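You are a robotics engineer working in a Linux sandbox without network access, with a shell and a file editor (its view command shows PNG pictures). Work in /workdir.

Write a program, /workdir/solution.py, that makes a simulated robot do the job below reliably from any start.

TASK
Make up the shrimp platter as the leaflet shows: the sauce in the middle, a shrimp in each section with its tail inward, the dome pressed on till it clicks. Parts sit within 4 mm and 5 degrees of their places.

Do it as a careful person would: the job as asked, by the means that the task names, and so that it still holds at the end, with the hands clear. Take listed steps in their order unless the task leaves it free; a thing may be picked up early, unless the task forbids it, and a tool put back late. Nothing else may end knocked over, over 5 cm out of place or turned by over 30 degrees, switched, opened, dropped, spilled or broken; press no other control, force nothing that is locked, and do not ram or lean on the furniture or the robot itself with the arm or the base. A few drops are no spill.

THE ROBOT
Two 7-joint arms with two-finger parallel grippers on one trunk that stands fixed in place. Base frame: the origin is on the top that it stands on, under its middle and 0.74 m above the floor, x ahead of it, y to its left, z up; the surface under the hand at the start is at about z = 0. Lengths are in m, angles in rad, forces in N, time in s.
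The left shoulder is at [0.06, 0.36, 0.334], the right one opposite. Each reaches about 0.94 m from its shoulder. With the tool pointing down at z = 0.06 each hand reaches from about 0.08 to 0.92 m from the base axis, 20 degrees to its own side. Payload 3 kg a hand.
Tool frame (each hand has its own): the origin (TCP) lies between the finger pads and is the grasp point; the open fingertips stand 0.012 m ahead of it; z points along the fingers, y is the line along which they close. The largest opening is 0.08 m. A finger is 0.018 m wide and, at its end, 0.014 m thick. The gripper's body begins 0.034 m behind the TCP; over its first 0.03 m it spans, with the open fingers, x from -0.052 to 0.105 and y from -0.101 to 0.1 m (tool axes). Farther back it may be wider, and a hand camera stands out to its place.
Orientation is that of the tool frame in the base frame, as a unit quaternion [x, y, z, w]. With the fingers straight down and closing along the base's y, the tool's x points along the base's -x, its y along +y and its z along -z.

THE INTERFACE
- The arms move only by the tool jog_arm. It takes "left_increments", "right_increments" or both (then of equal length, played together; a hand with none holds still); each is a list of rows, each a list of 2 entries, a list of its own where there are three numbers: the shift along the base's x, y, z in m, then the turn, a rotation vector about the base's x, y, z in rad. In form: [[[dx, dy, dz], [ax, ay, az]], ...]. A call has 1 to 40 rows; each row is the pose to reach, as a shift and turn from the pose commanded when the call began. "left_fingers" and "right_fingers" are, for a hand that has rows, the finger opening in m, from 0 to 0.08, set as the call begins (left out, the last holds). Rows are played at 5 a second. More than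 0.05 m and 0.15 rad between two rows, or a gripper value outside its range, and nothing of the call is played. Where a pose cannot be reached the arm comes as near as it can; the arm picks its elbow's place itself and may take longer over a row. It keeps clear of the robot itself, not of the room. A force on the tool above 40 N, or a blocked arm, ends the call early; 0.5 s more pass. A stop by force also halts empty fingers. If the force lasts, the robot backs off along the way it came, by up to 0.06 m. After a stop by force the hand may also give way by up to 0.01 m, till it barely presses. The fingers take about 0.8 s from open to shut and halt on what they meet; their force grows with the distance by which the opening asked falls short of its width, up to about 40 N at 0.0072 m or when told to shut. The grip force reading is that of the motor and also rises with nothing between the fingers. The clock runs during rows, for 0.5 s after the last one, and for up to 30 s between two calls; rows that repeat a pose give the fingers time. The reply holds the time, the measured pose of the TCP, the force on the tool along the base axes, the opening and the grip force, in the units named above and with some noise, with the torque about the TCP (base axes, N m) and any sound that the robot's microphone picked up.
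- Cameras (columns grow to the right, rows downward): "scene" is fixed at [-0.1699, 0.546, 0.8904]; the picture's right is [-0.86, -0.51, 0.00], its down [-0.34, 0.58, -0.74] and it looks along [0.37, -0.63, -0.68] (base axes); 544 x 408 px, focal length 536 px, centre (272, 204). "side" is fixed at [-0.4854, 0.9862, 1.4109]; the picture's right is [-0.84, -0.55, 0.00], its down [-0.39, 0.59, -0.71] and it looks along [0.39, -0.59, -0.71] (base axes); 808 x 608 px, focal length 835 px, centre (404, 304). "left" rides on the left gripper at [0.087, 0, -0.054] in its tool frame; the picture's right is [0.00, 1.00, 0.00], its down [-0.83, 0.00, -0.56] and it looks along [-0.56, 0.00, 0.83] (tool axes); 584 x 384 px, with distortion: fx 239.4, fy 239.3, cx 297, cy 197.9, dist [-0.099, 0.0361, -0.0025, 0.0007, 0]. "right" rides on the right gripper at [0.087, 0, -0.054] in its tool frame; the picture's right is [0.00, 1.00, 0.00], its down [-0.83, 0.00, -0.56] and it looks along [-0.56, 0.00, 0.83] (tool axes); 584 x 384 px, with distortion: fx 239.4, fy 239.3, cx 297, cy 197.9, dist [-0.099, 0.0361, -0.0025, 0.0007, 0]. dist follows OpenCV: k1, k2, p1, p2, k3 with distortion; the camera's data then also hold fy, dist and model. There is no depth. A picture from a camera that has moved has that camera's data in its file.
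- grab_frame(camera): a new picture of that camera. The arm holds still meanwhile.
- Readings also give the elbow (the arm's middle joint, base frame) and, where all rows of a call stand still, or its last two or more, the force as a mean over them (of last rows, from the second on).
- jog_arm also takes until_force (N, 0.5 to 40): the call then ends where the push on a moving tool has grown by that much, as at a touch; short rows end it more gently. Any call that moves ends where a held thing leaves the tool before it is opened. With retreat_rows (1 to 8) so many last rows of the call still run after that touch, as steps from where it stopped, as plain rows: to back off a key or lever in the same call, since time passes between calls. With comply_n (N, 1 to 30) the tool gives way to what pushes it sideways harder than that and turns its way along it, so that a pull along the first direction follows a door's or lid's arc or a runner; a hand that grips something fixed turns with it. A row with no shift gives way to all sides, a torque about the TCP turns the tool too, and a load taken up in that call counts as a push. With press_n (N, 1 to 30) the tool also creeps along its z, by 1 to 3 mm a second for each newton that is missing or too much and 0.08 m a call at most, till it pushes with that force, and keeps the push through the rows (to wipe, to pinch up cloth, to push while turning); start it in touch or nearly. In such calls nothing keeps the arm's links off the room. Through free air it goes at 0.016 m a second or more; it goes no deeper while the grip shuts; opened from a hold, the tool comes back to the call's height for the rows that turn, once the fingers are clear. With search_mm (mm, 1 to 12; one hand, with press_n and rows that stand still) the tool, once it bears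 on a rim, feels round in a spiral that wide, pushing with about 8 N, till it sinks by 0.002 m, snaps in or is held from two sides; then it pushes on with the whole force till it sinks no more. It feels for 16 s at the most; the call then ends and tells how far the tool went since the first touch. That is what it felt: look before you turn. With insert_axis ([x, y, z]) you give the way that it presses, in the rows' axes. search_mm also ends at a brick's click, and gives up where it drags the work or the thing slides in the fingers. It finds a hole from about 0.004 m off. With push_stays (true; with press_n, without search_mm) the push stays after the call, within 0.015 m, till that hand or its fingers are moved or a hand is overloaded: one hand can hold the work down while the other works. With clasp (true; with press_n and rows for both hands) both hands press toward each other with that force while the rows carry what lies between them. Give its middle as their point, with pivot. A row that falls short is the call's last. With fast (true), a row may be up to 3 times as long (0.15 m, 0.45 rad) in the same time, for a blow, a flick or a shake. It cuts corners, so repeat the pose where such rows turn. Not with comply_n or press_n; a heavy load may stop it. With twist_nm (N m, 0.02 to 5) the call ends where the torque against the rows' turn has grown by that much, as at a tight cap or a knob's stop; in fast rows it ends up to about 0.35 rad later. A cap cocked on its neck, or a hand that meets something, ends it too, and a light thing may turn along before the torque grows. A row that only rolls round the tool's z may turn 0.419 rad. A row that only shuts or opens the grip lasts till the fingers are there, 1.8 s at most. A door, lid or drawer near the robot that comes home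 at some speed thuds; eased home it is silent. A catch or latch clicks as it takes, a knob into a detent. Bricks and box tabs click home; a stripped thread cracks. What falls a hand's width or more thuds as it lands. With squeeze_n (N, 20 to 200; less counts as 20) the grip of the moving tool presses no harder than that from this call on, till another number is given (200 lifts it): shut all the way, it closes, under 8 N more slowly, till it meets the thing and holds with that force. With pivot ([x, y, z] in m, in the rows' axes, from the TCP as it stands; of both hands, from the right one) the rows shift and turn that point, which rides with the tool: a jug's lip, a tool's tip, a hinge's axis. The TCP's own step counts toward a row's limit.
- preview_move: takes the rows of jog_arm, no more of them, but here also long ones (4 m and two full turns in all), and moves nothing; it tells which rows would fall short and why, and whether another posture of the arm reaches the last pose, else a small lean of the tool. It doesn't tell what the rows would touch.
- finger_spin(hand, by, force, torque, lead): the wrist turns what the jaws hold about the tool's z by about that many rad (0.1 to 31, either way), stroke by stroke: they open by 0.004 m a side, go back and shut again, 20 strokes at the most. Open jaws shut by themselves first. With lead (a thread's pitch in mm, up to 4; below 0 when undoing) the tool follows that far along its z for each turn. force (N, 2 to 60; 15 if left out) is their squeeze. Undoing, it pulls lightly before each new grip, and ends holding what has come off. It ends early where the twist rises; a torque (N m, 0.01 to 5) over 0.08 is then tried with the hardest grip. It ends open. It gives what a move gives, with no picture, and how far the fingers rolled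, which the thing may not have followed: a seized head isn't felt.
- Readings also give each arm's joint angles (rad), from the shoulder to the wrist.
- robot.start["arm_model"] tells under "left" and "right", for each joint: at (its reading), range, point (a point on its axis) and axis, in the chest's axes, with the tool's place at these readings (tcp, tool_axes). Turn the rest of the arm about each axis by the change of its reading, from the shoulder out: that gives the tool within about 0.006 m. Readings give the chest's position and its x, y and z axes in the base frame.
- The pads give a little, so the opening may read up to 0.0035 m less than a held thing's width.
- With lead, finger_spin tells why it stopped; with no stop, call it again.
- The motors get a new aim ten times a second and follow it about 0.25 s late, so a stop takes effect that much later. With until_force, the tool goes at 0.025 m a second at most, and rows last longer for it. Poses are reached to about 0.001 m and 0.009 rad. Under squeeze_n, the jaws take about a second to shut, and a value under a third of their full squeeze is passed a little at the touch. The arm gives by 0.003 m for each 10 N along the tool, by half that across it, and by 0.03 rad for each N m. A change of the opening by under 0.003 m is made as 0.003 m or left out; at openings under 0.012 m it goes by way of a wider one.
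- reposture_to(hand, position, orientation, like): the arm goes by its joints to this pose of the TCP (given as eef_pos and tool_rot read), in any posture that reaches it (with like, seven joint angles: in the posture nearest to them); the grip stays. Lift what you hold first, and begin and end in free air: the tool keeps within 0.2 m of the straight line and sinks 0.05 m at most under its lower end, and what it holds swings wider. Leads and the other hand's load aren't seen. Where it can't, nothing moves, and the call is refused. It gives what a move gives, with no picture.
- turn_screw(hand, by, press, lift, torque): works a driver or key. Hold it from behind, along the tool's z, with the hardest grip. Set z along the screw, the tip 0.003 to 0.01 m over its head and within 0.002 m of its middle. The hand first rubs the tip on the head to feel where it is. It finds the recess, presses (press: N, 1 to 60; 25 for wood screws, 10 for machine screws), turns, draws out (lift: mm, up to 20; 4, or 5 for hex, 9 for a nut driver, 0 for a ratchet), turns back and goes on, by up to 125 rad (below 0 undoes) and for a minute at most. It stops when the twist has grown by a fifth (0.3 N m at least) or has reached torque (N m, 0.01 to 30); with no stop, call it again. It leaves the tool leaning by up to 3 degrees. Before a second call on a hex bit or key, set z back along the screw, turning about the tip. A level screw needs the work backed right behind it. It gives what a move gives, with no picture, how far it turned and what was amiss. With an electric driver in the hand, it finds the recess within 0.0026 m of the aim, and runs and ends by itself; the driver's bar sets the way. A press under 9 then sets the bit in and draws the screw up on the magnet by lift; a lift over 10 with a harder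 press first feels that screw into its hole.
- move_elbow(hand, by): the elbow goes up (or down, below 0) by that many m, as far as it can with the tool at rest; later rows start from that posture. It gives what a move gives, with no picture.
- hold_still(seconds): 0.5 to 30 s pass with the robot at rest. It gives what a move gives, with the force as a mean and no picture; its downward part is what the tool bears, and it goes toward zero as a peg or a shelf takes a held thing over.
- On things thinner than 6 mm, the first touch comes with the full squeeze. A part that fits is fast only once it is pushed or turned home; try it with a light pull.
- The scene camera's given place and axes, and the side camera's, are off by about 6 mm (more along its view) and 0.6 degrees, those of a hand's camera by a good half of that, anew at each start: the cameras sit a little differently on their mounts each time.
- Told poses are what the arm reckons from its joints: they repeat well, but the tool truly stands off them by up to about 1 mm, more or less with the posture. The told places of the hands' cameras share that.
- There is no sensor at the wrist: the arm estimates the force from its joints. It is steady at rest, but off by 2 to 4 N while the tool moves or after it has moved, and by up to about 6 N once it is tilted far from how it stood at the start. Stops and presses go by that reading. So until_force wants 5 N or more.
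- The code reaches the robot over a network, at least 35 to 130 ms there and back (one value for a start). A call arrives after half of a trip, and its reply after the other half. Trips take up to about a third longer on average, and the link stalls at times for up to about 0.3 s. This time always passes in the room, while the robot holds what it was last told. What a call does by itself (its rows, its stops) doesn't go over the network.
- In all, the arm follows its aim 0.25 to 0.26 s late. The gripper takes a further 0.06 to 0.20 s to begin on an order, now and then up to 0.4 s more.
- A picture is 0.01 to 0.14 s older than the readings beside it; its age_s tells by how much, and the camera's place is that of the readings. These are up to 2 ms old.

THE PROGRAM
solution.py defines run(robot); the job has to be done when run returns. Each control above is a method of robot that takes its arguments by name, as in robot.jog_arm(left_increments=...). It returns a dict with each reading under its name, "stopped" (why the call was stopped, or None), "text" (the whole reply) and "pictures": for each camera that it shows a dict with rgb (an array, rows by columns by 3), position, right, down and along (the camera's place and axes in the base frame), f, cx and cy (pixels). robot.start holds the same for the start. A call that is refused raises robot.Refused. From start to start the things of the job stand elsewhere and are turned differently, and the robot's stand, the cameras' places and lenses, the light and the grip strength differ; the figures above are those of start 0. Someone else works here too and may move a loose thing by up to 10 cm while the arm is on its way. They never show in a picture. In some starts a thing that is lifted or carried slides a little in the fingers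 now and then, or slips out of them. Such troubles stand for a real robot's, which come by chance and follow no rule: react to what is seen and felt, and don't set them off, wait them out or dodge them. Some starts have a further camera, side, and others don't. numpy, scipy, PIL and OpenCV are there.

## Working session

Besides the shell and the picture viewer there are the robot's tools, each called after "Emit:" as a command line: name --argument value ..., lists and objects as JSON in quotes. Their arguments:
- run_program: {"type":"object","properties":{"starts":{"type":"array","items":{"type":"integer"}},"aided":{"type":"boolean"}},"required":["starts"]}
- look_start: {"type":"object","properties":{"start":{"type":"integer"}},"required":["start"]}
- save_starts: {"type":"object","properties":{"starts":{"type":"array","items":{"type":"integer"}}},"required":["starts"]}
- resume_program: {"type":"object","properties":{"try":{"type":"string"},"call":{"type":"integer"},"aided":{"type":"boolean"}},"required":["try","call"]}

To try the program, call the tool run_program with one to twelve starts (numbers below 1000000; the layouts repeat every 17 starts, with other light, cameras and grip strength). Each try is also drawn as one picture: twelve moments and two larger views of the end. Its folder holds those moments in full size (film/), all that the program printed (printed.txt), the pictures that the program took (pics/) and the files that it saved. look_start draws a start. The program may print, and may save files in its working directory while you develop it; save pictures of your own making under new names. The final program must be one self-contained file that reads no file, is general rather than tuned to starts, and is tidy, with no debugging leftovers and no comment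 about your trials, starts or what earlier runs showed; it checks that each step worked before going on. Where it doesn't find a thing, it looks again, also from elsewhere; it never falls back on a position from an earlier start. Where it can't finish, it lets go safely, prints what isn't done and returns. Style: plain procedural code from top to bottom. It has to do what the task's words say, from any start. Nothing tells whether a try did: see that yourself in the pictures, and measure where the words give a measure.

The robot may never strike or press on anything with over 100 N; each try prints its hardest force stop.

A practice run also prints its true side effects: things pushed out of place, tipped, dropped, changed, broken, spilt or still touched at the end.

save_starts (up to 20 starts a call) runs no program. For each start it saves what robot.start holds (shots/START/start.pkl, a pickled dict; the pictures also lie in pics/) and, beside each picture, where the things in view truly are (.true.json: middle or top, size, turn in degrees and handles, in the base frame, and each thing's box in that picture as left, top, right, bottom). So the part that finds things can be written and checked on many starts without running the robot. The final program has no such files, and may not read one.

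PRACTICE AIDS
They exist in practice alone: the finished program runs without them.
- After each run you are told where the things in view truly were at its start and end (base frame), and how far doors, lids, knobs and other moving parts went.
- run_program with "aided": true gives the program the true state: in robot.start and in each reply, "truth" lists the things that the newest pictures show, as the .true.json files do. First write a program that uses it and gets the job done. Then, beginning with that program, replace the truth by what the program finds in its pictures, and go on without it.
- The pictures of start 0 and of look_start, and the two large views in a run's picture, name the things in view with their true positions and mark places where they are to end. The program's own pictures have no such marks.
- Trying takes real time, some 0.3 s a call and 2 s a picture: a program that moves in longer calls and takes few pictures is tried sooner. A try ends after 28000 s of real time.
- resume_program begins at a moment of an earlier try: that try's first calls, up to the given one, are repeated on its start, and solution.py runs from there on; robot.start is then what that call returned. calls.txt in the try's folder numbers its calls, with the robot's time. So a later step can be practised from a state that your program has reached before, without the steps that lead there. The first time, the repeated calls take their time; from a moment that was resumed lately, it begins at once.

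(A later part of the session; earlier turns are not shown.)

Emit:
run_program --starts '[755,772,789,806,768,757,761,766,767,769,770,760]' --aided true

```text
start 755: the program ran to its end; ended at 780 s after 523 calls; force stops 0; side effects: none; picture: runs/059_start755/film.png
truly, at the start (base frame, m): blue shrimp platter middle [0.323, 0.133, 0.012], turned -91.0 degrees; cocktail sauce cup middle [0.44, -0.128, 0.026], turned 96.0 degrees; cooked shrimp middle [0.252, -0.144, 0.016], turned -146.0 degrees; cooked shrimp middle [0.052, -0.107, 0.008], turned 101.0 degrees; cooked shrimp middle [0.038, -0.233, 0.008], turned -14.0 degrees; cooked shrimp middle [0.297, -0.058, 0.016], turned -141.0 degrees; cooked shrimp middle [0.356, -0.167, 0.016], turned -108.0 degrees; cooked shrimp middle [0.345, -0.245, 0.016], turned -150.0 degrees; cooked shrimp middle [0.419, -0.329, 0.008], turned -37.0 degrees; cooked shrimp middle [0.453, -0.206, 0.014], turned -99.0 degrees; clear platter dome middle [0.413, 0.483, 0.042], turned -135.0 degrees; shrimp platter leaflet middle [0.59, -0.249, 0.133], turned -89.0 degrees; chicken piece middle [0.317, -0.36, 0.02], turned -97.0 degrees; chicken piece middle [0.317, -0.421, 0.02], turned -71.0 degrees; blue cutting board middle [0.308, -0.16, 0.004], turned -90.0 degrees; celery piece middle [0.256, -0.36, 0.017], turned -75.0 degrees
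truly, at the end (base frame, m): blue shrimp platter middle [0.323, 0.133, 0.012], turned -91.0 degrees; cocktail sauce cup middle [0.323, 0.131, 0.025], turned 6.0 degrees; cooked shrimp middle [0.383, 0.195, 0.015], turned 45.0 degrees; cooked shrimp middle [0.323, 0.046, 0.015], turned -92.0 degrees; cooked shrimp middle [0.236, 0.132, 0.015], turned 177.0 degrees; cooked shrimp middle [0.262, 0.07, 0.015], turned -138.0 degrees; cooked shrimp middle [0.384, 0.072, 0.015], turned -47.0 degrees; cooked shrimp middle [0.408, 0.134, 0.015], turned -2.0 degrees; cooked shrimp middle [0.261, 0.194, 0.015], turned 131.0 degrees; cooked shrimp middle [0.321, 0.219, 0.015], turned 86.0 degrees; clear platter dome middle [0.323, 0.133, 0.056], turned -135.0 degrees; blue cutting board middle [0.308, -0.16, 0.004], turned -90.0 degrees
truly, parts that move: third window sash turns from 0 (shut) to 80 (open) degrees: 0 at the start, 0 to 0 on the way, 0 at the end
the shrimp is not where it was seen; looking again
The shrimp platter is made up and its dome has clicked home.
VERDICT  cup 2.0 z25 1.0/1/0 0.6/-1/0 0.6/-2/0 1.3/-2/0 0.7/-1/0 1.8/-1/0 0.3/-3/0 1.7/-3/0 dome 0.0 z56
calls 523 pics 81 time 780 cpu 86

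start 772: the program ran to its end; ended at 676 s after 473 calls; force stops 0; side effects: none; picture: runs/059_start772/film.png
truly, at the start (base frame, m): blue shrimp platter middle [0.323, 0.133, 0.012], turned -91.0 degrees; cocktail sauce cup middle [0.44, -0.128, 0.026], turned 96.0 degrees; cooked shrimp middle [0.252, -0.144, 0.016], turned -146.0 degrees; cooked shrimp middle [0.052, -0.107, 0.008], turned 101.0 degrees; cooked shrimp middle [0.038, -0.233, 0.008], turned -14.0 degrees; cooked shrimp middle [0.297, -0.058, 0.016], turned -141.0 degrees; cooked shrimp middle [0.356, -0.167, 0.016], turned -108.0 degrees; cooked shrimp middle [0.345, -0.245, 0.016], turned -150.0 degrees; cooked shrimp middle [0.419, -0.329, 0.008], turned -37.0 degrees; cooked shrimp middle [0.453, -0.206, 0.014], turned -99.0 degrees; clear platter dome middle [0.413, 0.483, 0.042], turned -135.0 degrees; shrimp platter leaflet middle [0.59, -0.249, 0.133], turned -89.0 degrees; chicken piece middle [0.317, -0.36, 0.02], turned -97.0 degrees; chicken piece middle [0.317, -0.421, 0.02], turned -71.0 degrees; blue cutting board middle [0.308, -0.16, 0.004], turned -90.0 degrees; celery piece middle [0.256, -0.36, 0.017], turned -75.0 degrees
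truly, at the end (base frame, m): blue shrimp platter middle [0.323, 0.133, 0.012], turned -91.0 degrees; cocktail sauce cup middle [0.324, 0.133, 0.025], turned 6.0 degrees; cooked shrimp middle [0.41, 0.135, 0.015], turned 0.0 degrees; cooked shrimp middle [0.327, 0.045, 0.015], turned -93.0 degrees; cooked shrimp middle [0.237, 0.132, 0.015], turned -180.0 degrees; cooked shrimp middle [0.263, 0.072, 0.015], turned -138.0 degrees; cooked shrimp middle [0.384, 0.197, 0.015], turned 44.0 degrees; cooked shrimp middle [0.386, 0.073, 0.015], turned -47.0 degrees; cooked shrimp middle [0.261, 0.193, 0.015], turned 133.0 degrees; cooked shrimp middle [0.322, 0.22, 0.015], turned 90.0 degrees; clear platter dome middle [0.323, 0.133, 0.056], turned -135.0 degrees; blue cutting board middle [0.308, -0.16, 0.004], turned -90.0 degrees
truly, parts that move: third window sash turns from 0 (shut) to 80 (open) degrees: 0 at the start, 0 to 0 on the way, 0 at the end
The shrimp platter is made up and its dome has clicked home.
VERDICT  cup 1.0 z25 1.5/1/0 3.7/-2/0 0.9/1/0 1.2/-2/0 2.3/0/0 1.7/-1/0 1.0/-1/0 0.6/1/0 dome 0.0 z56
calls 473 pics 66 time 676 cpu 59

start 789: the program ran to its end; ended at 706 s after 475 calls; force stops 0; side effects: none; picture: runs/059_start789/film.png
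truly, at the start (base frame, m): blue shrimp platter middle [0.323, 0.133, 0.012], turned -91.0 degrees; cocktail sauce cup middle [0.44, -0.128, 0.026], turned 96.0 degrees; cooked shrimp middle [0.252, -0.144, 0.016], turned -146.0 degrees; cooked shrimp middle [0.052, -0.107, 0.008], turned 101.0 degrees; cooked shrimp middle [0.038, -0.233, 0.008], turned -14.0 degrees; cooked shrimp middle [0.297, -0.058, 0.016], turned -141.0 degrees; cooked shrimp middle [0.356, -0.167, 0.016], turned -108.0 degrees; cooked shrimp middle [0.345, -0.245, 0.016], turned -150.0 degrees; cooked shrimp middle [0.419, -0.329, 0.008], turned -37.0 degrees; cooked shrimp middle [0.453, -0.206, 0.014], turned -99.0 degrees; clear platter dome middle [0.413, 0.483, 0.042], turned -135.0 degrees; shrimp platter leaflet middle [0.59, -0.249, 0.133], turned -89.0 degrees; chicken piece middle [0.317, -0.36, 0.02], turned -97.0 degrees; blue cutting board middle [0.308, -0.16, 0.004], turned -90.0 degrees; chicken piece middle [0.317, -0.421, 0.02], turned -71.0 degrees; celery piece middle [0.256, -0.36, 0.017], turned -75.0 degrees
truly, at the end (base frame, m): blue shrimp platter middle [0.323, 0.133, 0.012], turned -91.0 degrees; cocktail sauce cup middle [0.323, 0.133, 0.025], turned 50.0 degrees; cooked shrimp middle [0.41, 0.134, 0.015], turned -1.0 degrees; cooked shrimp middle [0.236, 0.133, 0.015], turned -180.0 degrees; cooked shrimp middle [0.261, 0.193, 0.015], turned 136.0 degrees; cooked shrimp middle [0.262, 0.072, 0.015], turned -136.0 degrees; cooked shrimp middle [0.383, 0.194, 0.015], turned 45.0 degrees; cooked shrimp middle [0.385, 0.072, 0.015], turned -45.0 degrees; cooked shrimp middle [0.321, 0.22, 0.015], turned 90.0 degrees; cooked shrimp middle [0.323, 0.047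, 0.015], turned -90.0 degrees; clear platter dome middle [0.323, 0.133, 0.056], turned -136.0 degrees; blue cutting board middle [0.308, -0.16, 0.004], turned -90.0 degrees
truly, parts that move: third window sash turns from 0 (shut) to 80 (open) degrees: 0 at the start, 0 to 0 on the way, 0 at the end; small cooker dial turns from 0 (shut) to 180 (open) degrees: 0 at the start, 0 to 0 on the way, 0 at the end
The shrimp platter is made up and its dome has clicked home.
VERDICT  cup 0.0 z25 0.6/0/0 0.6/1/0 1.0/2/0 0.7/0/0 1.2/1/0 0.3/1/0 1.5/1/0 0.9/1/0 dome 0.0 z56
calls 475 pics 67 time 705 cpu 60

start 806: the program ran to its end; ended at 931 s after 638 calls; force stops 0; side effects: none; picture: runs/059_start806/film.png
truly, at the start (base frame, m): blue shrimp platter middle [0.323, 0.133, 0.012], turned -91.0 degrees; cocktail sauce cup middle [0.44, -0.128, 0.026], turned 96.0 degrees; cooked shrimp middle [0.252, -0.144, 0.016], turned -146.0 degrees; cooked shrimp middle [0.052, -0.107, 0.008], turned 101.0 degrees; cooked shrimp middle [0.038, -0.233, 0.008], turned -14.0 degrees; cooked shrimp middle [0.297, -0.058, 0.016], turned -141.0 degrees; cooked shrimp middle [0.356, -0.167, 0.016], turned -108.0 degrees; cooked shrimp middle [0.345, -0.245, 0.016], turned -150.0 degrees; cooked shrimp middle [0.419, -0.329, 0.008], turned -36.0 degrees; cooked shrimp middle [0.454, -0.206, 0.014], turned -99.0 degrees; clear platter dome middle [0.413, 0.483, 0.042], turned -135.0 degrees; shrimp platter leaflet middle [0.59, -0.249, 0.133], turned -89.0 degrees; chicken piece middle [0.317, -0.36, 0.02], turned -97.0 degrees; blue cutting board middle [0.308, -0.16, 0.004], turned -90.0 degrees; chicken piece middle [0.317, -0.421, 0.02], turned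 -70.0 degrees; celery piece middle [0.256, -0.36, 0.017], turned -75.0 degrees
truly, at the end (base frame, m): blue shrimp platter middle [0.323, 0.133, 0.012], turned -91.0 degrees; cocktail sauce cup middle [0.323, 0.134, 0.025], turned 6.0 degrees; cooked shrimp middle [0.41, 0.134, 0.015], turned -3.0 degrees; cooked shrimp middle [0.236, 0.131, 0.015], turned -179.0 degrees; cooked shrimp middle [0.384, 0.074, 0.015], turned -45.0 degrees; cooked shrimp middle [0.262, 0.071, 0.015], turned -133.0 degrees; cooked shrimp middle [0.382, 0.195, 0.015], turned 46.0 degrees; cooked shrimp middle [0.261, 0.193, 0.015], turned 133.0 degrees; cooked shrimp middle [0.324, 0.048, 0.015], turned -89.0 degrees; cooked shrimp middle [0.321, 0.219, 0.015], turned 89.0 degrees; clear platter dome middle [0.323, 0.133, 0.056], turned -135.0 degrees; blue cutting board middle [0.308, -0.16, 0.004], turned -90.0 degrees
truly, parts that move: third window sash turns from 0 (shut) to 80 (open) degrees: 0 at the start, 0 to 0 on the way, 0 at the end
the shrimp could not be gripped; looking again
The shrimp platter is made up and its dome has clicked home.
VERDICT  cup 1.0 z25 0.6/-2/0 1.5/2/0 2.1/1/0 0.3/3/0 2.0/2/0 1.0/-1/0 1.8/2/0 1.7/0/0 dome 0.0 z56
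calls 634 pics 92 time 931 cpu 100

start 768: the program ran to its end; ended at 634 s after 433 calls; force stops 0; side effects: none; picture: runs/059_start768/film.png
truly, at the start (base frame, m): blue shrimp platter middle [0.269, 0.2, 0.012], turned 88.0 degrees; cocktail sauce cup middle [0.203, -0.083, 0.026], turned 27.0 degrees; cooked shrimp middle [0.405, -0.343, 0.008], turned -166.0 degrees; cooked shrimp middle [0.371, 0.011, 0.008], turned -162.0 degrees; cooked shrimp middle [0.242, 0.005, 0.008], turned 152.0 degrees; cooked shrimp middle [0.469, 0.199, 0.008], turned 16.0 degrees; cooked shrimp middle [0.4, -0.185, 0.016], turned 107.0 degrees; cooked shrimp middle [0.034, -0.186, 0.008], turned 167.0 degrees; cooked shrimp middle [0.485, 0.009, 0.008], turned -43.0 degrees; cooked shrimp middle [0.3, -0.225, 0.016], turned -31.0 degrees; clear platter dome middle [0.354, 0.514, 0.042], turned 7.0 degrees; shrimp platter leaflet middle [0.592, -0.265, 0.133], turned -90.0 degrees; blue cutting board middle [0.308, -0.16, 0.004], turned -90.0 degrees; chicken piece middle [0.317, -0.36, 0.02], turned -97.0 degrees
truly, at the end (base frame, m): blue shrimp platter middle [0.269, 0.2, 0.012], turned 88.0 degrees; cocktail sauce cup middle [0.27, 0.199, 0.025], turned 27.0 degrees; cooked shrimp middle [0.268, 0.113, 0.015], turned -92.0 degrees; cooked shrimp middle [0.208, 0.139, 0.015], turned -137.0 degrees; cooked shrimp middle [0.33, 0.261, 0.015], turned 41.0 degrees; cooked shrimp middle [0.182, 0.2, 0.015], turned 177.0 degrees; cooked shrimp middle [0.33, 0.137, 0.015], turned -45.0 degrees; cooked shrimp middle [0.27, 0.286, 0.015], turned 88.0 degrees; cooked shrimp middle [0.208, 0.262, 0.015], turned 134.0 degrees; cooked shrimp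 middle [0.356, 0.199, 0.015], turned -4.0 degrees; clear platter dome middle [0.269, 0.2, 0.056], turned 6.0 degrees; blue cutting board middle [0.308, -0.16, 0.004], turned -90.0 degrees
truly, parts that move: third window sash turns from 0 (shut) to 80 (open) degrees: 0 at the start, 0 to 0 on the way, 0 at the end; treat box lid flap turns from 90 (shut) to 0 (open) degrees: 0 at the start, 0 to 0 on the way, 0 at the end
The shrimp platter is made up and its dome has clicked home.
VERDICT  cup 1.4 z25 0.3/0/0 1.1/0/0 1.1/-2/0 1.1/-1/0 1.0/2/0 0.7/0/0 0.4/1/0 0.3/-2/0 dome 0.0 z56
calls 433 pics 61 time 634 cpu 67

start 757: the program ran to its end; ended at 711 s after 473 calls; force stops 0; side effects: none; picture: runs/059_start757/film.png
truly, at the start (base frame, m): blue shrimp platter middle [0.368, 0.28, 0.012], turned -90.0 degrees; cocktail sauce cup middle [0.259, -0.101, 0.026], turned 178.0 degrees; cooked shrimp middle [0.197, 0.066, 0.012], turned 173.0 degrees; cooked shrimp middle [0.474, -0.23, 0.008], turned 9.0 degrees; cooked shrimp middle [0.497, -0.005, 0.016], turned -177.0 degrees; cooked shrimp middle [0.345, -0.003, 0.016], turned -17.0 degrees; cooked shrimp middle [0.502, 0.102, 0.015], turned 76.0 degrees; cooked shrimp middle [0.331, -0.141, 0.015], turned -172.0 degrees; cooked shrimp middle [0.124, -0.002, 0.008], turned -10.0 degrees; cooked shrimp middle [0.477, -0.108, 0.016], turned -87.0 degrees; clear platter dome middle [0.272, 0.613, 0.042], turned -106.0 degrees; shrimp platter leaflet middle [0.64, -0.109, 0.133], turned -90.0 degrees; blue cutting board middle [0.358, -0.01, 0.004], turned -90.0 degrees
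truly, at the end (base frame, m): blue shrimp platter middle [0.368, 0.28, 0.012], turned -90.0 degrees; cocktail sauce cup middle [0.368, 0.279, 0.025], turned 43.0 degrees; cooked shrimp middle [0.303, 0.34, 0.015], turned 134.0 degrees; cooked shrimp middle [0.308, 0.217, 0.015], turned -136.0 degrees; cooked shrimp middle [0.454, 0.282, 0.015], turned 2.0 degrees; cooked shrimp middle [0.366, 0.368, 0.015], turned 90.0 degrees; cooked shrimp middle [0.28, 0.277, 0.015], turned -179.0 degrees; cooked shrimp middle [0.428, 0.344, 0.015], turned 44.0 degrees; cooked shrimp middle [0.37, 0.193, 0.015], turned -89.0 degrees; cooked shrimp middle [0.431, 0.221, 0.015], turned -44.0 degrees; clear platter dome middle [0.368, 0.28, 0.056], turned -106.0 degrees; blue cutting board middle [0.358, -0.01, 0.004], turned -90.0 degrees
truly, parts that move: small cooker dial turns from 0 (shut) to 180 (open) degrees: 0 at the start, 0 to 0 on the way, 0 at the end
The shrimp platter is made up and its dome has clicked home.
VERDICT  cup 1.0 z25 2.3/-1/0 0.3/-1/0 0.7/2/0 1.3/0/0 1.6/1/0 1.3/-1/0 0.3/1/0 0.9/1/0 dome 0.0 z56
calls 473 pics 64 time 711 cpu 58

start 761: the program ran to its end; ended at 1011 s after 640 calls; force stops 0; side effects: none; picture: runs/059_start761/film.png
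truly, at the start (base frame, m): blue shrimp platter middle [0.382, 0.137, 0.012], turned -86.0 degrees; cocktail sauce cup middle [0.407, -0.088, 0.026], turned -178.0 degrees; cooked shrimp middle [0.208, -0.084, 0.016], turned 14.0 degrees; cooked shrimp middle [0.097, 0.087, 0.008], turned -14.0 degrees; cooked shrimp middle [0.189, -0.274, 0.014], turned 13.0 degrees; cooked shrimp middle [0.472, -0.322, 0.008], turned 15.0 degrees; cooked shrimp middle [0.216, -0.159, 0.016], turned 144.0 degrees; cooked shrimp middle [0.34, -0.255, 0.016], turned -11.0 degrees; cooked shrimp middle [0.451, -0.164, 0.016], turned 4.0 degrees; cooked shrimp middle [0.492, -0.231, 0.012], turned -95.0 degrees; clear platter dome middle [0.334, 0.448, 0.042], turned 89.0 degrees; shrimp platter leaflet middle [0.639, -0.259, 0.133], turned -91.0 degrees; blue cutting board middle [0.34, -0.174, 0.004], turned -91.0 degrees; chicken piece middle [0.367, -0.36, 0.02], turned -97.0 degrees; chicken piece middle [0.367, -0.421, 0.02], turned -71.0 degrees; celery piece middle [0.306, -0.36, 0.017], turned -75.0 degrees
truly, at the end (base frame, m): blue shrimp platter middle [0.382, 0.137, 0.012], turned -86.0 degrees; cocktail sauce cup middle [0.382, 0.136, 0.025], turned -178.0 degrees; cooked shrimp middle [0.295, 0.128, 0.015], turned -174.0 degrees; cooked shrimp middle [0.391, 0.051, 0.015], turned -86.0 degrees; cooked shrimp middle [0.326, 0.07, 0.015], turned -132.0 degrees; cooked shrimp middle [0.314, 0.192, 0.015], turned 139.0 degrees; cooked shrimp middle [0.372, 0.223, 0.015], turned 95.0 degrees; cooked shrimp middle [0.435, 0.203, 0.015], turned 50.0 degrees; cooked shrimp middle [0.467, 0.147, 0.015], turned 4.0 degrees; cooked shrimp middle [0.448, 0.083, 0.015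], turned -41.0 degrees; clear platter dome middle [0.382, 0.137, 0.056], turned 54.0 degrees; blue cutting board middle [0.341, -0.175, 0.004], turned -91.0 degrees
truly, parts that move: small cooker dial turns from 0 (shut) to 180 (open) degrees: 0 at the start, 0 to 0 on the way, 0 at the end
the arm falls short; looking again
the shrimp has slipped out of the fingers; looking again
The shrimp platter is made up and its dome has clicked home.
VERDICT  cup 1.0 z25 1.2/2/0 1.0/0/0 0.7/-1/0 1.3/0/0 2.0/1/0 2.5/1/0 2.4/0/0 1.6/0/0 dome 0.0 z56
calls 640 pics 98 time 1010 cpu 137

start 766: the program ran to its end; ended at 1032 s after 644 calls; force stops 0; side effects: none; picture: runs/059_start766/film.png
truly, at the start (base frame, m): blue shrimp platter middle [0.538, 0.191, 0.012], turned 92.0 degrees; cocktail sauce cup middle [0.448, -0.027, 0.026], turned -90.0 degrees; cooked shrimp middle [0.252, 0.267, 0.008], turned -2.0 degrees; cooked shrimp middle [0.101, -0.021, 0.008], turned 129.0 degrees; cooked shrimp middle [0.22, -0.239, 0.013], turned 175.0 degrees; cooked shrimp middle [0.35, 0.2, 0.008], turned 110.0 degrees; cooked shrimp middle [0.515, -0.139, 0.012], turned -89.0 degrees; cooked shrimp middle [0.479, -0.252, 0.012], turned 173.0 degrees; cooked shrimp middle [0.277, 0.097, 0.008], turned -113.0 degrees; cooked shrimp middle [0.358, -0.182, 0.016], turned -110.0 degrees; clear platter dome middle [0.284, 0.488, 0.042], turned 84.0 degrees; shrimp platter leaflet middle [0.651, -0.191, 0.133], turned -91.0 degrees; blue cutting board middle [0.358, -0.11, 0.004], turned -90.0 degrees
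truly, at the end (base frame, m): blue shrimp platter middle [0.538, 0.19, 0.012], turned 92.0 degrees; cocktail sauce cup middle [0.538, 0.19, 0.025], turned -180.0 degrees; cooked shrimp middle [0.602, 0.133, 0.015], turned -45.0 degrees; cooked shrimp middle [0.625, 0.195, 0.015], turned 3.0 degrees; cooked shrimp middle [0.543, 0.105, 0.015], turned -90.0 degrees; cooked shrimp middle [0.597, 0.256, 0.015], turned 49.0 degrees; cooked shrimp middle [0.472, 0.248, 0.015], turned 137.0 degrees; cooked shrimp middle [0.452, 0.185, 0.015], turned -179.0 degrees; cooked shrimp middle [0.48, 0.126, 0.015], turned -135.0 degrees; cooked shrimp middle [0.533, 0.277, 0.015], turned 91.0 degrees; clear platter dome middle [0.538, 0.19, 0.056], turned 153.0 degrees; blue cutting board middle [0.358, -0.11, 0.004], turned -90.0 degrees; shrimp platter leaflet middle [0.651, -0.191, 0.133], turned -91.0 degrees
truly, parts that move: small cooker dial turns from 0 (shut) to 180 (open) degrees: 0 at the start, 0 to 0 on the way, 0 at the end
the sauce cup is not where it was seen; looking again
the shrimp is not where it was seen; looking again
the shrimp is not where it was seen; looking again
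The shrimp platter is made up and its dome has clicked home.
VERDICT  cup 0.0 z25 1.0/-2/0 0.4/1/0 1.6/-2/0 1.8/2/0 1.3/0/0 0.6/-1/0 0.8/-2/0 0.4/-1/0 dome 0.0 z56
calls 639 pics 99 time 1031 cpu 149

start 767: the program ran to its end; ended at 1322 s after 811 calls; force stops 0; side effects: none; picture: runs/059_start767/film.png
truly, at the start (base frame, m): blue shrimp platter middle [0.375, 0.188, 0.012], turned 91.0 degrees; cocktail sauce cup middle [0.391, -0.205, 0.026], turned 53.0 degrees; cooked shrimp middle [0.133, -0.059, 0.012], turned 114.0 degrees; cooked shrimp middle [0.322, -0.299, 0.008], turned -177.0 degrees; cooked shrimp middle [0.137, -0.148, 0.013], turned 80.0 degrees; cooked shrimp middle [0.214, -0.205, 0.016], turned 99.0 degrees; cooked shrimp middle [0.289, -0.201, 0.016], turned 173.0 degrees; cooked shrimp middle [0.412, -0.323, 0.008], turned -177.0 degrees; cooked shrimp middle [0.211, -0.027, 0.016], turned 83.0 degrees; cooked shrimp middle [0.258, -0.118, 0.016], turned -140.0 degrees; clear platter dome middle [0.318, 0.508, 0.042], turned -21.0 degrees; shrimp platter leaflet middle [0.592, -0.265, 0.133], turned -90.0 degrees; blue cutting board middle [0.286, -0.139, 0.004], turned -90.0 degrees
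truly, at the end (base frame, m): blue shrimp platter middle [0.375, 0.188, 0.012], turned 91.0 degrees; cocktail sauce cup middle [0.378, 0.188, 0.025], turned 53.0 degrees; cooked shrimp middle [0.379, 0.101, 0.015], turned -89.0 degrees; cooked shrimp middle [0.311, 0.247, 0.015], turned 134.0 degrees; cooked shrimp middle [0.317, 0.125, 0.015], turned -133.0 degrees; cooked shrimp middle [0.439, 0.13, 0.015], turned -43.0 degrees; cooked shrimp middle [0.46, 0.191, 0.015], turned 1.0 degrees; cooked shrimp middle [0.288, 0.186, 0.015], turned -178.0 degrees; cooked shrimp middle [0.371, 0.274, 0.015], turned 89.0 degrees; cooked shrimp middle [0.433, 0.252, 0.015], turned 44.0 degrees; clear platter dome middle [0.375, 0.188, 0.056], turned -21.0 degrees; blue cutting board middle [0.286, -0.138, 0.004], turned -90.0 degrees
truly, parts that move: third window sash turns from 0 (shut) to 80 (open) degrees: 0 at the start, 0 to 0 on the way, 0 at the end
stopped (left hand): the held thing left the tool; the commanded pose is now the measured one; looking again
stopped (left hand): the held thing left the tool; the commanded pose is now the measured one; looking again
stopped (left hand): the held thing left the tool; the commanded pose is now the measured one; looking again
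the shrimp has slipped out of the fingers; looking again
stopped (right hand): the held thing left the tool; the commanded pose is now the measured one; looking again
The shrimp platter is made up and its dome has clicked home.
VERDICT  cup 3.0 z25 0.6/0/0 0.3/-2/0 1.1/1/0 0.8/1/0 1.7/0/0 1.6/1/0 0.8/-2/0 0.8/-2/0 dome 0.0 z56
calls 811 pics 136 time 1322 cpu 206

start 769: the program ran to its end; ended at 1026 s after 665 calls; force stops 0; side effects: none; picture: runs/059_start769/film.png
truly, at the start (base frame, m): blue shrimp platter middle [0.38, 0.084, 0.012], turned -88.0 degrees; cocktail sauce cup middle [0.435, -0.203, 0.026], turned 8.0 degrees; cooked shrimp middle [0.262, -0.098, 0.016], turned 16.0 degrees; cooked shrimp middle [0.121, -0.106, 0.008], turned 14.0 degrees; cooked shrimp middle [0.269, -0.291, 0.016], turned 5.0 degrees; cooked shrimp middle [0.376, -0.119, 0.016], turned -142.0 degrees; cooked shrimp middle [0.489, -0.393, 0.008], turned 30.0 degrees; cooked shrimp middle [0.359, -0.291, 0.016], turned -10.0 degrees; cooked shrimp middle [0.066, -0.223, 0.008], turned -8.0 degrees; cooked shrimp middle [0.492, -0.28, 0.016], turned -168.0 degrees; clear platter dome middle [0.322, 0.418, 0.042], turned -69.0 degrees; shrimp platter leaflet middle [0.647, -0.302, 0.133], turned -89.0 degrees; chicken piece middle [0.367, -0.41, 0.02], turned -97.0 degrees; chicken piece middle [0.367, -0.471, 0.02], turned -70.0 degrees; blue cutting board middle [0.358, -0.21, 0.004], turned -90.0 degrees; celery piece middle [0.306, -0.41, 0.017], turned -75.0 degrees
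truly, at the end (base frame, m): blue shrimp platter middle [0.38, 0.084, 0.012], turned -88.0 degrees; cocktail sauce cup middle [0.381, 0.085, 0.025], turned -172.0 degrees; cooked shrimp middle [0.468, 0.089, 0.015], turned 3.0 degrees; cooked shrimp middle [0.323, 0.018, 0.015], turned -133.0 degrees; cooked shrimp middle [0.316, 0.141, 0.015], turned 136.0 degrees; cooked shrimp middle [0.374, 0.17, 0.015], turned 94.0 degrees; cooked shrimp middle [0.445, 0.027, 0.015], turned -41.0 degrees; cooked shrimp middle [0.438, 0.148, 0.015], turned 49.0 degrees; cooked shrimp middle [0.385, -0.002, 0.015], turned -86.0 degrees; cooked shrimp middle [0.293, 0.078, 0.015], turned -178.0 degrees; clear platter dome middle [0.38, 0.084, 0.056], turned -69.0 degrees; blue cutting board middle [0.358, -0.21, 0.004], turned -90.0 degrees
truly, parts that move: third window sash turns from 0 (shut) to 80 (open) degrees: 0 at the start, 0 to 0 on the way, 0 at the end
stopped (right hand): the held thing left the tool; the commanded pose is now the measured one; looking again
the dome has slipped out of the fingers; looking again
The shrimp platter is made up and its dome has clicked home.
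VERDICT  cup 1.4 z25 1.4/1/0 1.4/0/0 1.0/-1/0 1.1/2/0 0.7/2/0 0.8/2/0 0.6/2/0 1.1/0/0 dome 0.0 z56
calls 665 pics 107 time 1026 cpu 143

start 770: the program ran to its end; ended at 611 s after 412 calls; force stops 0; side effects: none; picture: runs/059_start770/film.png
truly, at the start (base frame, m): blue shrimp platter middle [0.365, 0.148, 0.012], turned -93.0 degrees; cocktail sauce cup middle [0.44, -0.102, 0.026], turned 82.0 degrees; cooked shrimp middle [0.449, -0.325, 0.008], turned 2.0 degrees; cooked shrimp middle [0.258, -0.175, 0.016], turned -113.0 degrees; cooked shrimp middle [0.238, -0.262, 0.016], turned -65.0 degrees; cooked shrimp middle [0.302, -0.052, 0.016], turned -96.0 degrees; cooked shrimp middle [0.344, -0.157, 0.016], turned 11.0 degrees; cooked shrimp middle [0.338, -0.273, 0.016], turned 83.0 degrees; cooked shrimp middle [0.194, -0.07, 0.014], turned -31.0 degrees; cooked shrimp middle [0.451, -0.207, 0.016], turned -18.0 degrees; clear platter dome middle [0.327, 0.444, 0.042], turned -85.0 degrees; shrimp platter leaflet middle [0.643, -0.197, 0.133], turned -88.0 degrees; chicken piece middle [0.367, -0.36, 0.02], turned -97.0 degrees; chicken piece middle [0.367, -0.421, 0.02], turned -71.0 degrees; blue cutting board middle [0.344, -0.159, 0.004], turned -89.0 degrees; celery piece middle [0.306, -0.36, 0.017], turned -75.0 degrees
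truly, at the end (base frame, m): blue shrimp platter middle [0.365, 0.148, 0.012], turned -93.0 degrees; cocktail sauce cup middle [0.366, 0.147, 0.025], turned 172.0 degrees; cooked shrimp middle [0.277, 0.148, 0.015], turned 176.0 degrees; cooked shrimp middle [0.452, 0.147, 0.015], turned -4.0 degrees; cooked shrimp middle [0.363, 0.061, 0.015], turned -92.0 degrees; cooked shrimp middle [0.305, 0.211, 0.015], turned 132.0 degrees; cooked shrimp middle [0.428, 0.207, 0.015], turned 41.0 degrees; cooked shrimp middle [0.425, 0.085, 0.015], turned -49.0 degrees; cooked shrimp middle [0.367, 0.234, 0.015], turned 87.0 degrees; cooked shrimp middle [0.303, 0.088, 0.015], turned -140.0 degrees; clear platter dome middle [0.365, 0.148, 0.056], turned -85.0 degrees; blue cutting board middle [0.344, -0.159, 0.004], turned -89.0 degrees; shrimp platter leaflet middle [0.643, -0.197, 0.133], turned -88.0 degrees
truly, parts that move: third window sash turns from 0 (shut) to 80 (open) degrees: 0 at the start, 0 to 0 on the way, 0 at the end
The shrimp platter is made up and its dome has clicked home.
VERDICT  cup 1.4 z25 2.9/0/0 1.6/-1/0 0.6/1/0 0.5/0/0 0.5/-1/0 0.5/-1/0 0.9/0/0 1.2/-1/0 dome 0.0 z56
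calls 412 pics 60 time 610 cpu 58

start 760: the program ran to its end; ended at 954 s after 600 calls; force stops 0; side effects: none; picture: runs/059_start760/film.png
truly, at the start (base frame, m): blue shrimp platter middle [0.255, 0.15, 0.012], turned 178.0 degrees; cocktail sauce cup middle [0.467, -0.05, 0.023], turned 25.0 degrees; cooked shrimp middle [0.343, -0.109, 0.016], turned -113.0 degrees; cooked shrimp middle [0.181, -0.038, 0.008], turned -172.0 degrees; cooked shrimp middle [0.185, -0.162, 0.008], turned -157.0 degrees; cooked shrimp middle [0.268, -0.283, 0.016], turned 91.0 degrees; cooked shrimp middle [0.451, 0.036, 0.008], turned 168.0 degrees; cooked shrimp middle [0.393, -0.308, 0.016], turned 124.0 degrees; cooked shrimp middle [0.206, -0.26, 0.012], turned 113.0 degrees; cooked shrimp middle [0.507, -0.302, 0.014], turned 103.0 degrees; clear platter dome middle [0.304, 0.449, 0.042], turned 6.0 degrees; shrimp platter leaflet middle [0.642, -0.315, 0.133], turned -90.0 degrees; blue cutting board middle [0.36, -0.191, 0.004], turned -90.0 degrees; chicken piece middle [0.367, -0.41, 0.02], turned -97.0 degrees
truly, at the end (base frame, m): blue shrimp platter middle [0.255, 0.15, 0.012], turned 178.0 degrees; cocktail sauce cup middle [0.256, 0.151, 0.025], turned 15.0 degrees; cooked shrimp middle [0.317, 0.213, 0.015], turned 44.0 degrees; cooked shrimp middle [0.255, 0.238, 0.015], turned 88.0 degrees; cooked shrimp middle [0.255, 0.063, 0.015], turned -94.0 degrees; cooked shrimp middle [0.316, 0.089, 0.015], turned -48.0 degrees; cooked shrimp middle [0.194, 0.213, 0.015], turned 132.0 degrees; cooked shrimp middle [0.341, 0.15, 0.015], turned -1.0 degrees; cooked shrimp middle [0.169, 0.151, 0.015], turned 178.0 degrees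; cooked shrimp middle [0.193, 0.09, 0.015], turned -136.0 degrees; clear platter dome middle [0.255, 0.15, 0.056], turned 6.0 degrees; blue cutting board middle [0.36, -0.191, 0.004], turned -90.0 degrees
truly, parts that move: third window sash turns from 0 (shut) to 80 (open) degrees: 0 at the start, 0 to 0 on the way, 0 at the end
the sauce cup is not where it was seen; looking again
the shrimp is not where it was seen; looking again
The shrimp platter is made up and its dome has clicked home.
VERDICT  cup 1.4 z25 2.4/1/0 1.6/0/0 1.1/-2/0 1.1/-1/0 1.0/-1/0 1.3/1/0 0.7/0/0 0.6/1/0 dome 0.0 z56
calls 600 pics 91 time 954 cpu 116
```

```bash
cd /workdir/dev; W=200 ./lg 059_start772 0 900 "CHECK\|REL\|PP \[.*,\|platter pic \[.*," | tail -16; echo; W=200 ./lg 059_start767 0 900 "sauce\|CHECK" | cut -c1-170; for s in 755 806 761 766 767 769 760; do echo == $s; W=170 ./lg 059_start$s 0 900 "PRINT\|STOP\|SHORT\|REFUSED\|REACH\|VIAS" | grep -v "VERDICT\|calls\|made up\|snap\|PRINT stopped"; done
```

```text
[48] PP [6, 7, 8, 9, 10, 11] (0.323 0.133 0.000 y0.0) [-0. -0.] share 1.00
[48] CHECK
[84] locate sauce cup pic [15] (0.323 0.134 0.007 y-89.6) moved 0.7 share 1.00 err [-0.2 1.4 -0. ] yaw 0.0 REL [0.8 0.7] -0.0
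[115] LS [19] (0.382 0.197 0.007 y43.4) moved 4.0 share 0.96 err [-1.2 -0. 0. ] yaw -0.6 REL [0.5 1.5] -0.8
[146] LS [23] (0.409 0.133 0.007 y0.2) moved 4.1 share 0.95 err [-0.3 -1.1 0. ] yaw 0.2 REL [ 0.2 -0.7] 1.0
[173] LS [27] (0.384 0.073 0.007 y-48.2) moved 4.1 share 0.97 err [-0.3 0.3 0. ] yaw -1.2 REL [-0.1 0.1] -2.5
[197] LS [31] (0.262 0.072 0.007 y-138.4) moved 3.9 share 0.97 err [-0.1 0.1 0. ] yaw -0.4 REL [-0.4 0.3] -2.7
[256] LS [37] (0.322 0.220 0.007 y89.1) moved 3.9 share 0.98 err [0.1 0.3 0. ] yaw -0.9 REL [0. 0.] -0.2
[286] LS [41] (0.261 0.194 0.007 y131.9) moved 3.2 share 0.97 err [0.5 0.6 0. ] yaw -0.1 REL [-0. -0.4] -2.4
[319] LS [45] (0.325 0.046 0.007 y-93.9) moved 3.9 share 1.00 err [-0.5 0. 0. ] yaw -0.9 REL [1.2 1.7] -3.1
[402] LS [55] (0.235 0.132 0.007 y-179.7) moved 3.8 share 0.83 err [-0.1 0.6 0. ] yaw 0.3 REL [0.5 0.3] 1.1
[429] PP [56, 57, 58, 59, 60, 61] (0.322 0.134 0.000 y-0.8) [-0.2 0.2] share 1.00
[429] locate sauce cup pic [56, 57, 58, 59, 60, 61] (0.323 0.133 0.007 y-89.6) moved 0.6 share 1.00 REL [ 0.9 -0.1] -0.0
[429] CHECK 0.5/0.5 2.7/-2.7 0.8/-2.3 1.4/1.0 0.2/0.5 0.2/-2.2 0.9/-2.2 2.6/-0.3
[473] locate dome pic [65] (0.323 0.133 0.013 y0.3 l0.3) moved 3.9 share 0.83 err [ 0.2 0.9 -0.8] yaw 0.0 REL [ 0.4 -0. ] 0.0

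[50] CHECK
[50] choose sauce cup (0.390 -0.202 0.006 y0.0) left place [ 0. 0. 20.] op 76 dir 100 pitch 0 cost 0.0 rise 0.0 [ 1. 0.6 -0. 1.8 0. 0.7 1.2]
[54] locate sauce cup pic [12] (0.389 -0.205 0.008 y0.0) moved 4.4 share 1.00 err [-1.3 -0.9 0. ] yaw 0.0 
[57] locate sauce cup pic [13] (0.389 -0.206 0.008 y0.0) moved 0.2 share 1.00 err [-1.5 -1. 0. ] yaw 0.0 
[72] IH 14 sauce cup shift 0.0 lean 0.2 share 0.25 gap 55.3 | before err [-1.2 0.2 -0.7] yaw 0.0 | seen err [-1.2 0.2 -0.7] yaw 0.0
[79] locate sauce cup pic [15] (0.376 0.187 0.007 y-0.1) moved 1.3 share 1.00 err [-1.3 -0.4 -0. ] yaw 0.0 REL [ 1. -0.9] -0.0
[148] locate sauce cup pic [24, 25, 26, 27, 28, 29] (0.378 0.188 0.007 y0.0) moved 2.2 share 0.87 REL [ 2.5 -0.2] -0.0
[148] CHECK
[250] locate sauce cup pic [42, 43, 44, 45, 46, 47] (0.377 0.188 0.007 y0.0) moved 1.0 share 0.85 REL [ 2.4 -0.2] -0.0
[250] CHECK 0.4/-2.8
[424] locate sauce cup pic [69, 70, 71, 72, 73, 74] (0.377 0.188 0.007 y0.0) moved 2.2 share 0.88 REL [ 2.3 -0.1] -0.0
[424] CHECK 0.6/0.1 1.4/-0.1 1.3/-2.6 0.5/-2.7
[566] locate sauce cup pic [92, 93, 94, 95, 96, 97] (0.378 0.188 0.007 y0.0) moved 2.2 share 0.87 REL [ 2.4 -0.1] -0.0
[566] CHECK 2.8/-1.6! 1.0/0.4 0.8/1.1 1.2/0.2 1.6/-2.4 0.8/-2.5
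[677] locate sauce cup pic [110, 111, 112, 113, 114, 115] (0.377 0.188 0.007 y0.0) moved 1.0 share 0.88 REL [ 2.3 -0.2] -0.0
[677] CHECK 0.8/0.7 0.7/1.1 1.2/-0.2 1.7/-2.4 1.2/-2.6 0.8/-2.5
[769] locate sauce cup pic [126, 127, 128, 129, 130, 131] (0.377 0.188 0.007 y0.0) moved 0.1 share 0.84 REL [ 2.4 -0.3] -0.0
[769] CHECK 1.0/0.8 0.9/1.2 0.9/0.5 1.1/0.9 1.2/0.1 1.6/-2.3 1.2/-2.7 0.8/-2.4
== 755
[92] PRINT the shrimp is not where it was seen
[380] SHORT 32.8 ["left hand out of reach, approached as far as the arm can: row 7 (row 7: the arm would meet the robot's body; short by 0.004 m and 0.0 rad)"]
[381] NOT IN REACH left hand would fall short: row 1, 2, 3, 4, 5 (row 1: the arm would meet the robot's body; short by 0.01 m and 0.0 rad; another posture of the arm reac
[383] STOP jog_arm stopped in row 2 (left hand): the force on the tool changed by as much as was as '' {'until_force': 8}
[384] SHORT 30.2 ["left hand out of reach, approached as far as the arm can: row 3 (row 3: the arm would meet the robot's body; short by 0.009 m and 0.0 rad)"]
[397] STOP jog_arm stopped in row 8 (left hand): the force on the tool changed by as much as was as '' {'until_force': 8}
== 806
[293] VIAS 3 [ 0.3 1.1 1.3 2.3 -1.2 1.1 -2.1]
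[326] REF it found no way there [ 0.9 0.8 1. 2.2 1.2 -0.5 -1.6]
[327] REF it found no way there [ 0.9 0.8 1. 2.2 1.2 -0.5 -1.6]
[328] REF it found no way there [ 0.9 0.8 1. 2.2 1.2 -0.5 -1.6]
[329] REF it found no way there [ 0.9 0.8 1. 2.2 1.2 -0.5 -1.6]
[340] SHORT 23.3 ["left hand out of reach, approached as far as the arm can: row 9 (row 9: the arm would meet the robot's body; short by 0.003 m and 0.0 rad)"]
[341] NOT IN REACH left hand would fall short: row 1, 2, 3, 4, 5 (row 1: the arm would meet the robot's body; short by 0.01 m and 0.0 rad; another posture of the arm reac
[361] SHORT 27.4 ["left hand out of reach, approached as far as the arm can: row 8 (row 8: the arm would meet the robot's body; short by 0.003 m and 0.0 rad)"]
[362] NOT IN REACH left hand would fall short: row 3, 4, 5 (row 3: the arm would meet the robot's body; short by 0.01 m and 0.0 rad; another posture of the arm reaches th
[384] STOP jog_arm stopped in row 9 (left hand): the force on the tool changed by as much as was as '' {'until_force': 8}
[385] NOT IN REACH left hand would fall short: row 3, 4, 5 (row 3: the arm would meet the robot's body; short by 0.009 m and 0.0 rad; another posture of the arm reaches t
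[388] VIAS 2 [ 0.5 0.7 0.9 2.3 -1.9 0.2 1.2]
[402] STOP jog_arm stopped in row 9 (left hand): the force on the tool changed by as much as was as '' {'until_force': 8}
[404] PRINT the shrimp could not be gripped
== 761
[249] SHORT 19.7 ["left hand out of reach, approached as far as the arm can: row 1 (row 1: the arm would meet the robot's body; short by 0.007 m and 0.017 rad)"]
[249] PRINT the arm falls short
[376] STOP jog_arm stopped in row 5 (right hand): the held thing left the tool
[454] PRINT the shrimp has slipped out of the fingers
== 766
[52] PRINT the sauce cup is not where it was seen
[250] REF it found no way there [ 1.5 0.6 -0.2 1.8 -0. 0.8 -1.7]
[251] REF it found no way there [ 1.5 0.6 -0.2 1.8 -0. 0.8 -1.7]
[252] REF it found no way there [ 1.5 0.6 -0.2 1.8 -0. 0.8 -1.7]
[253] REF it found no way there [ 1.5 0.6 -0.2 1.8 -0. 0.8 -1.7]
[254] SHORT 7.0 ['left hand out of reach, approached as far as the arm can: row 3 (row 3: the arm would meet the other arm; short by 0.007 m and 0.017 rad)']
[255] SHORT 7.1 ['left hand out of reach, approached as far as the arm can: row 1 (row 1: the arm would meet the other arm; short by 0.007 m and 0.017 rad)']
[257] PRINT the shrimp is not where it was seen
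[258] SHORT 55.6 ['left hand out of reach, approached as far as the arm can: row 1 (row 1: the arm would meet the other arm; short by 0.01 m and 0.0 rad)']
[310] PRINT the shrimp is not where it was seen
[538] REF it found no way there [-0.8 -0.5 0. 1.6 0. 2.3 0. ]
== 767
[92] STOP reposture_to stopped (left hand): the held thing left the tool
[192] STOP reposture_to stopped (left hand): the held thing left the tool
[362] STOP reposture_to stopped (left hand): the held thing left the tool
[507] STOP jog_arm stopped in row 3 (right hand): the held thing left the tool
[507] PRINT the shrimp has slipped out of the fingers
[615] STOP reposture_to stopped (right hand): the held thing left the tool
== 769
[271] STOP reposture_to stopped (right hand): the held thing left the tool
[404] STOP jog_arm stopped in row 9 (left hand): the force on the tool changed by as much as was as '' {'until_force': 8}
[416] NOT IN REACH left hand would fall short: row 5 (row 5: the arm would meet the robot's body; short by 0.004 m and 0.0 rad; no clear posture reaches the last pose fro
[428] STOP jog_arm stopped in row 9 (left hand): the force on the tool changed by as much as was as '' {'until_force': 8}
[568] STOP jog_arm stopped in row 7 (right hand): the held thing left the tool
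[568] PRINT the dome has slipped out of the fingers
== 760
[61] PRINT the sauce cup is not where it was seen
[405] PRINT the shrimp is not where it was seen
```

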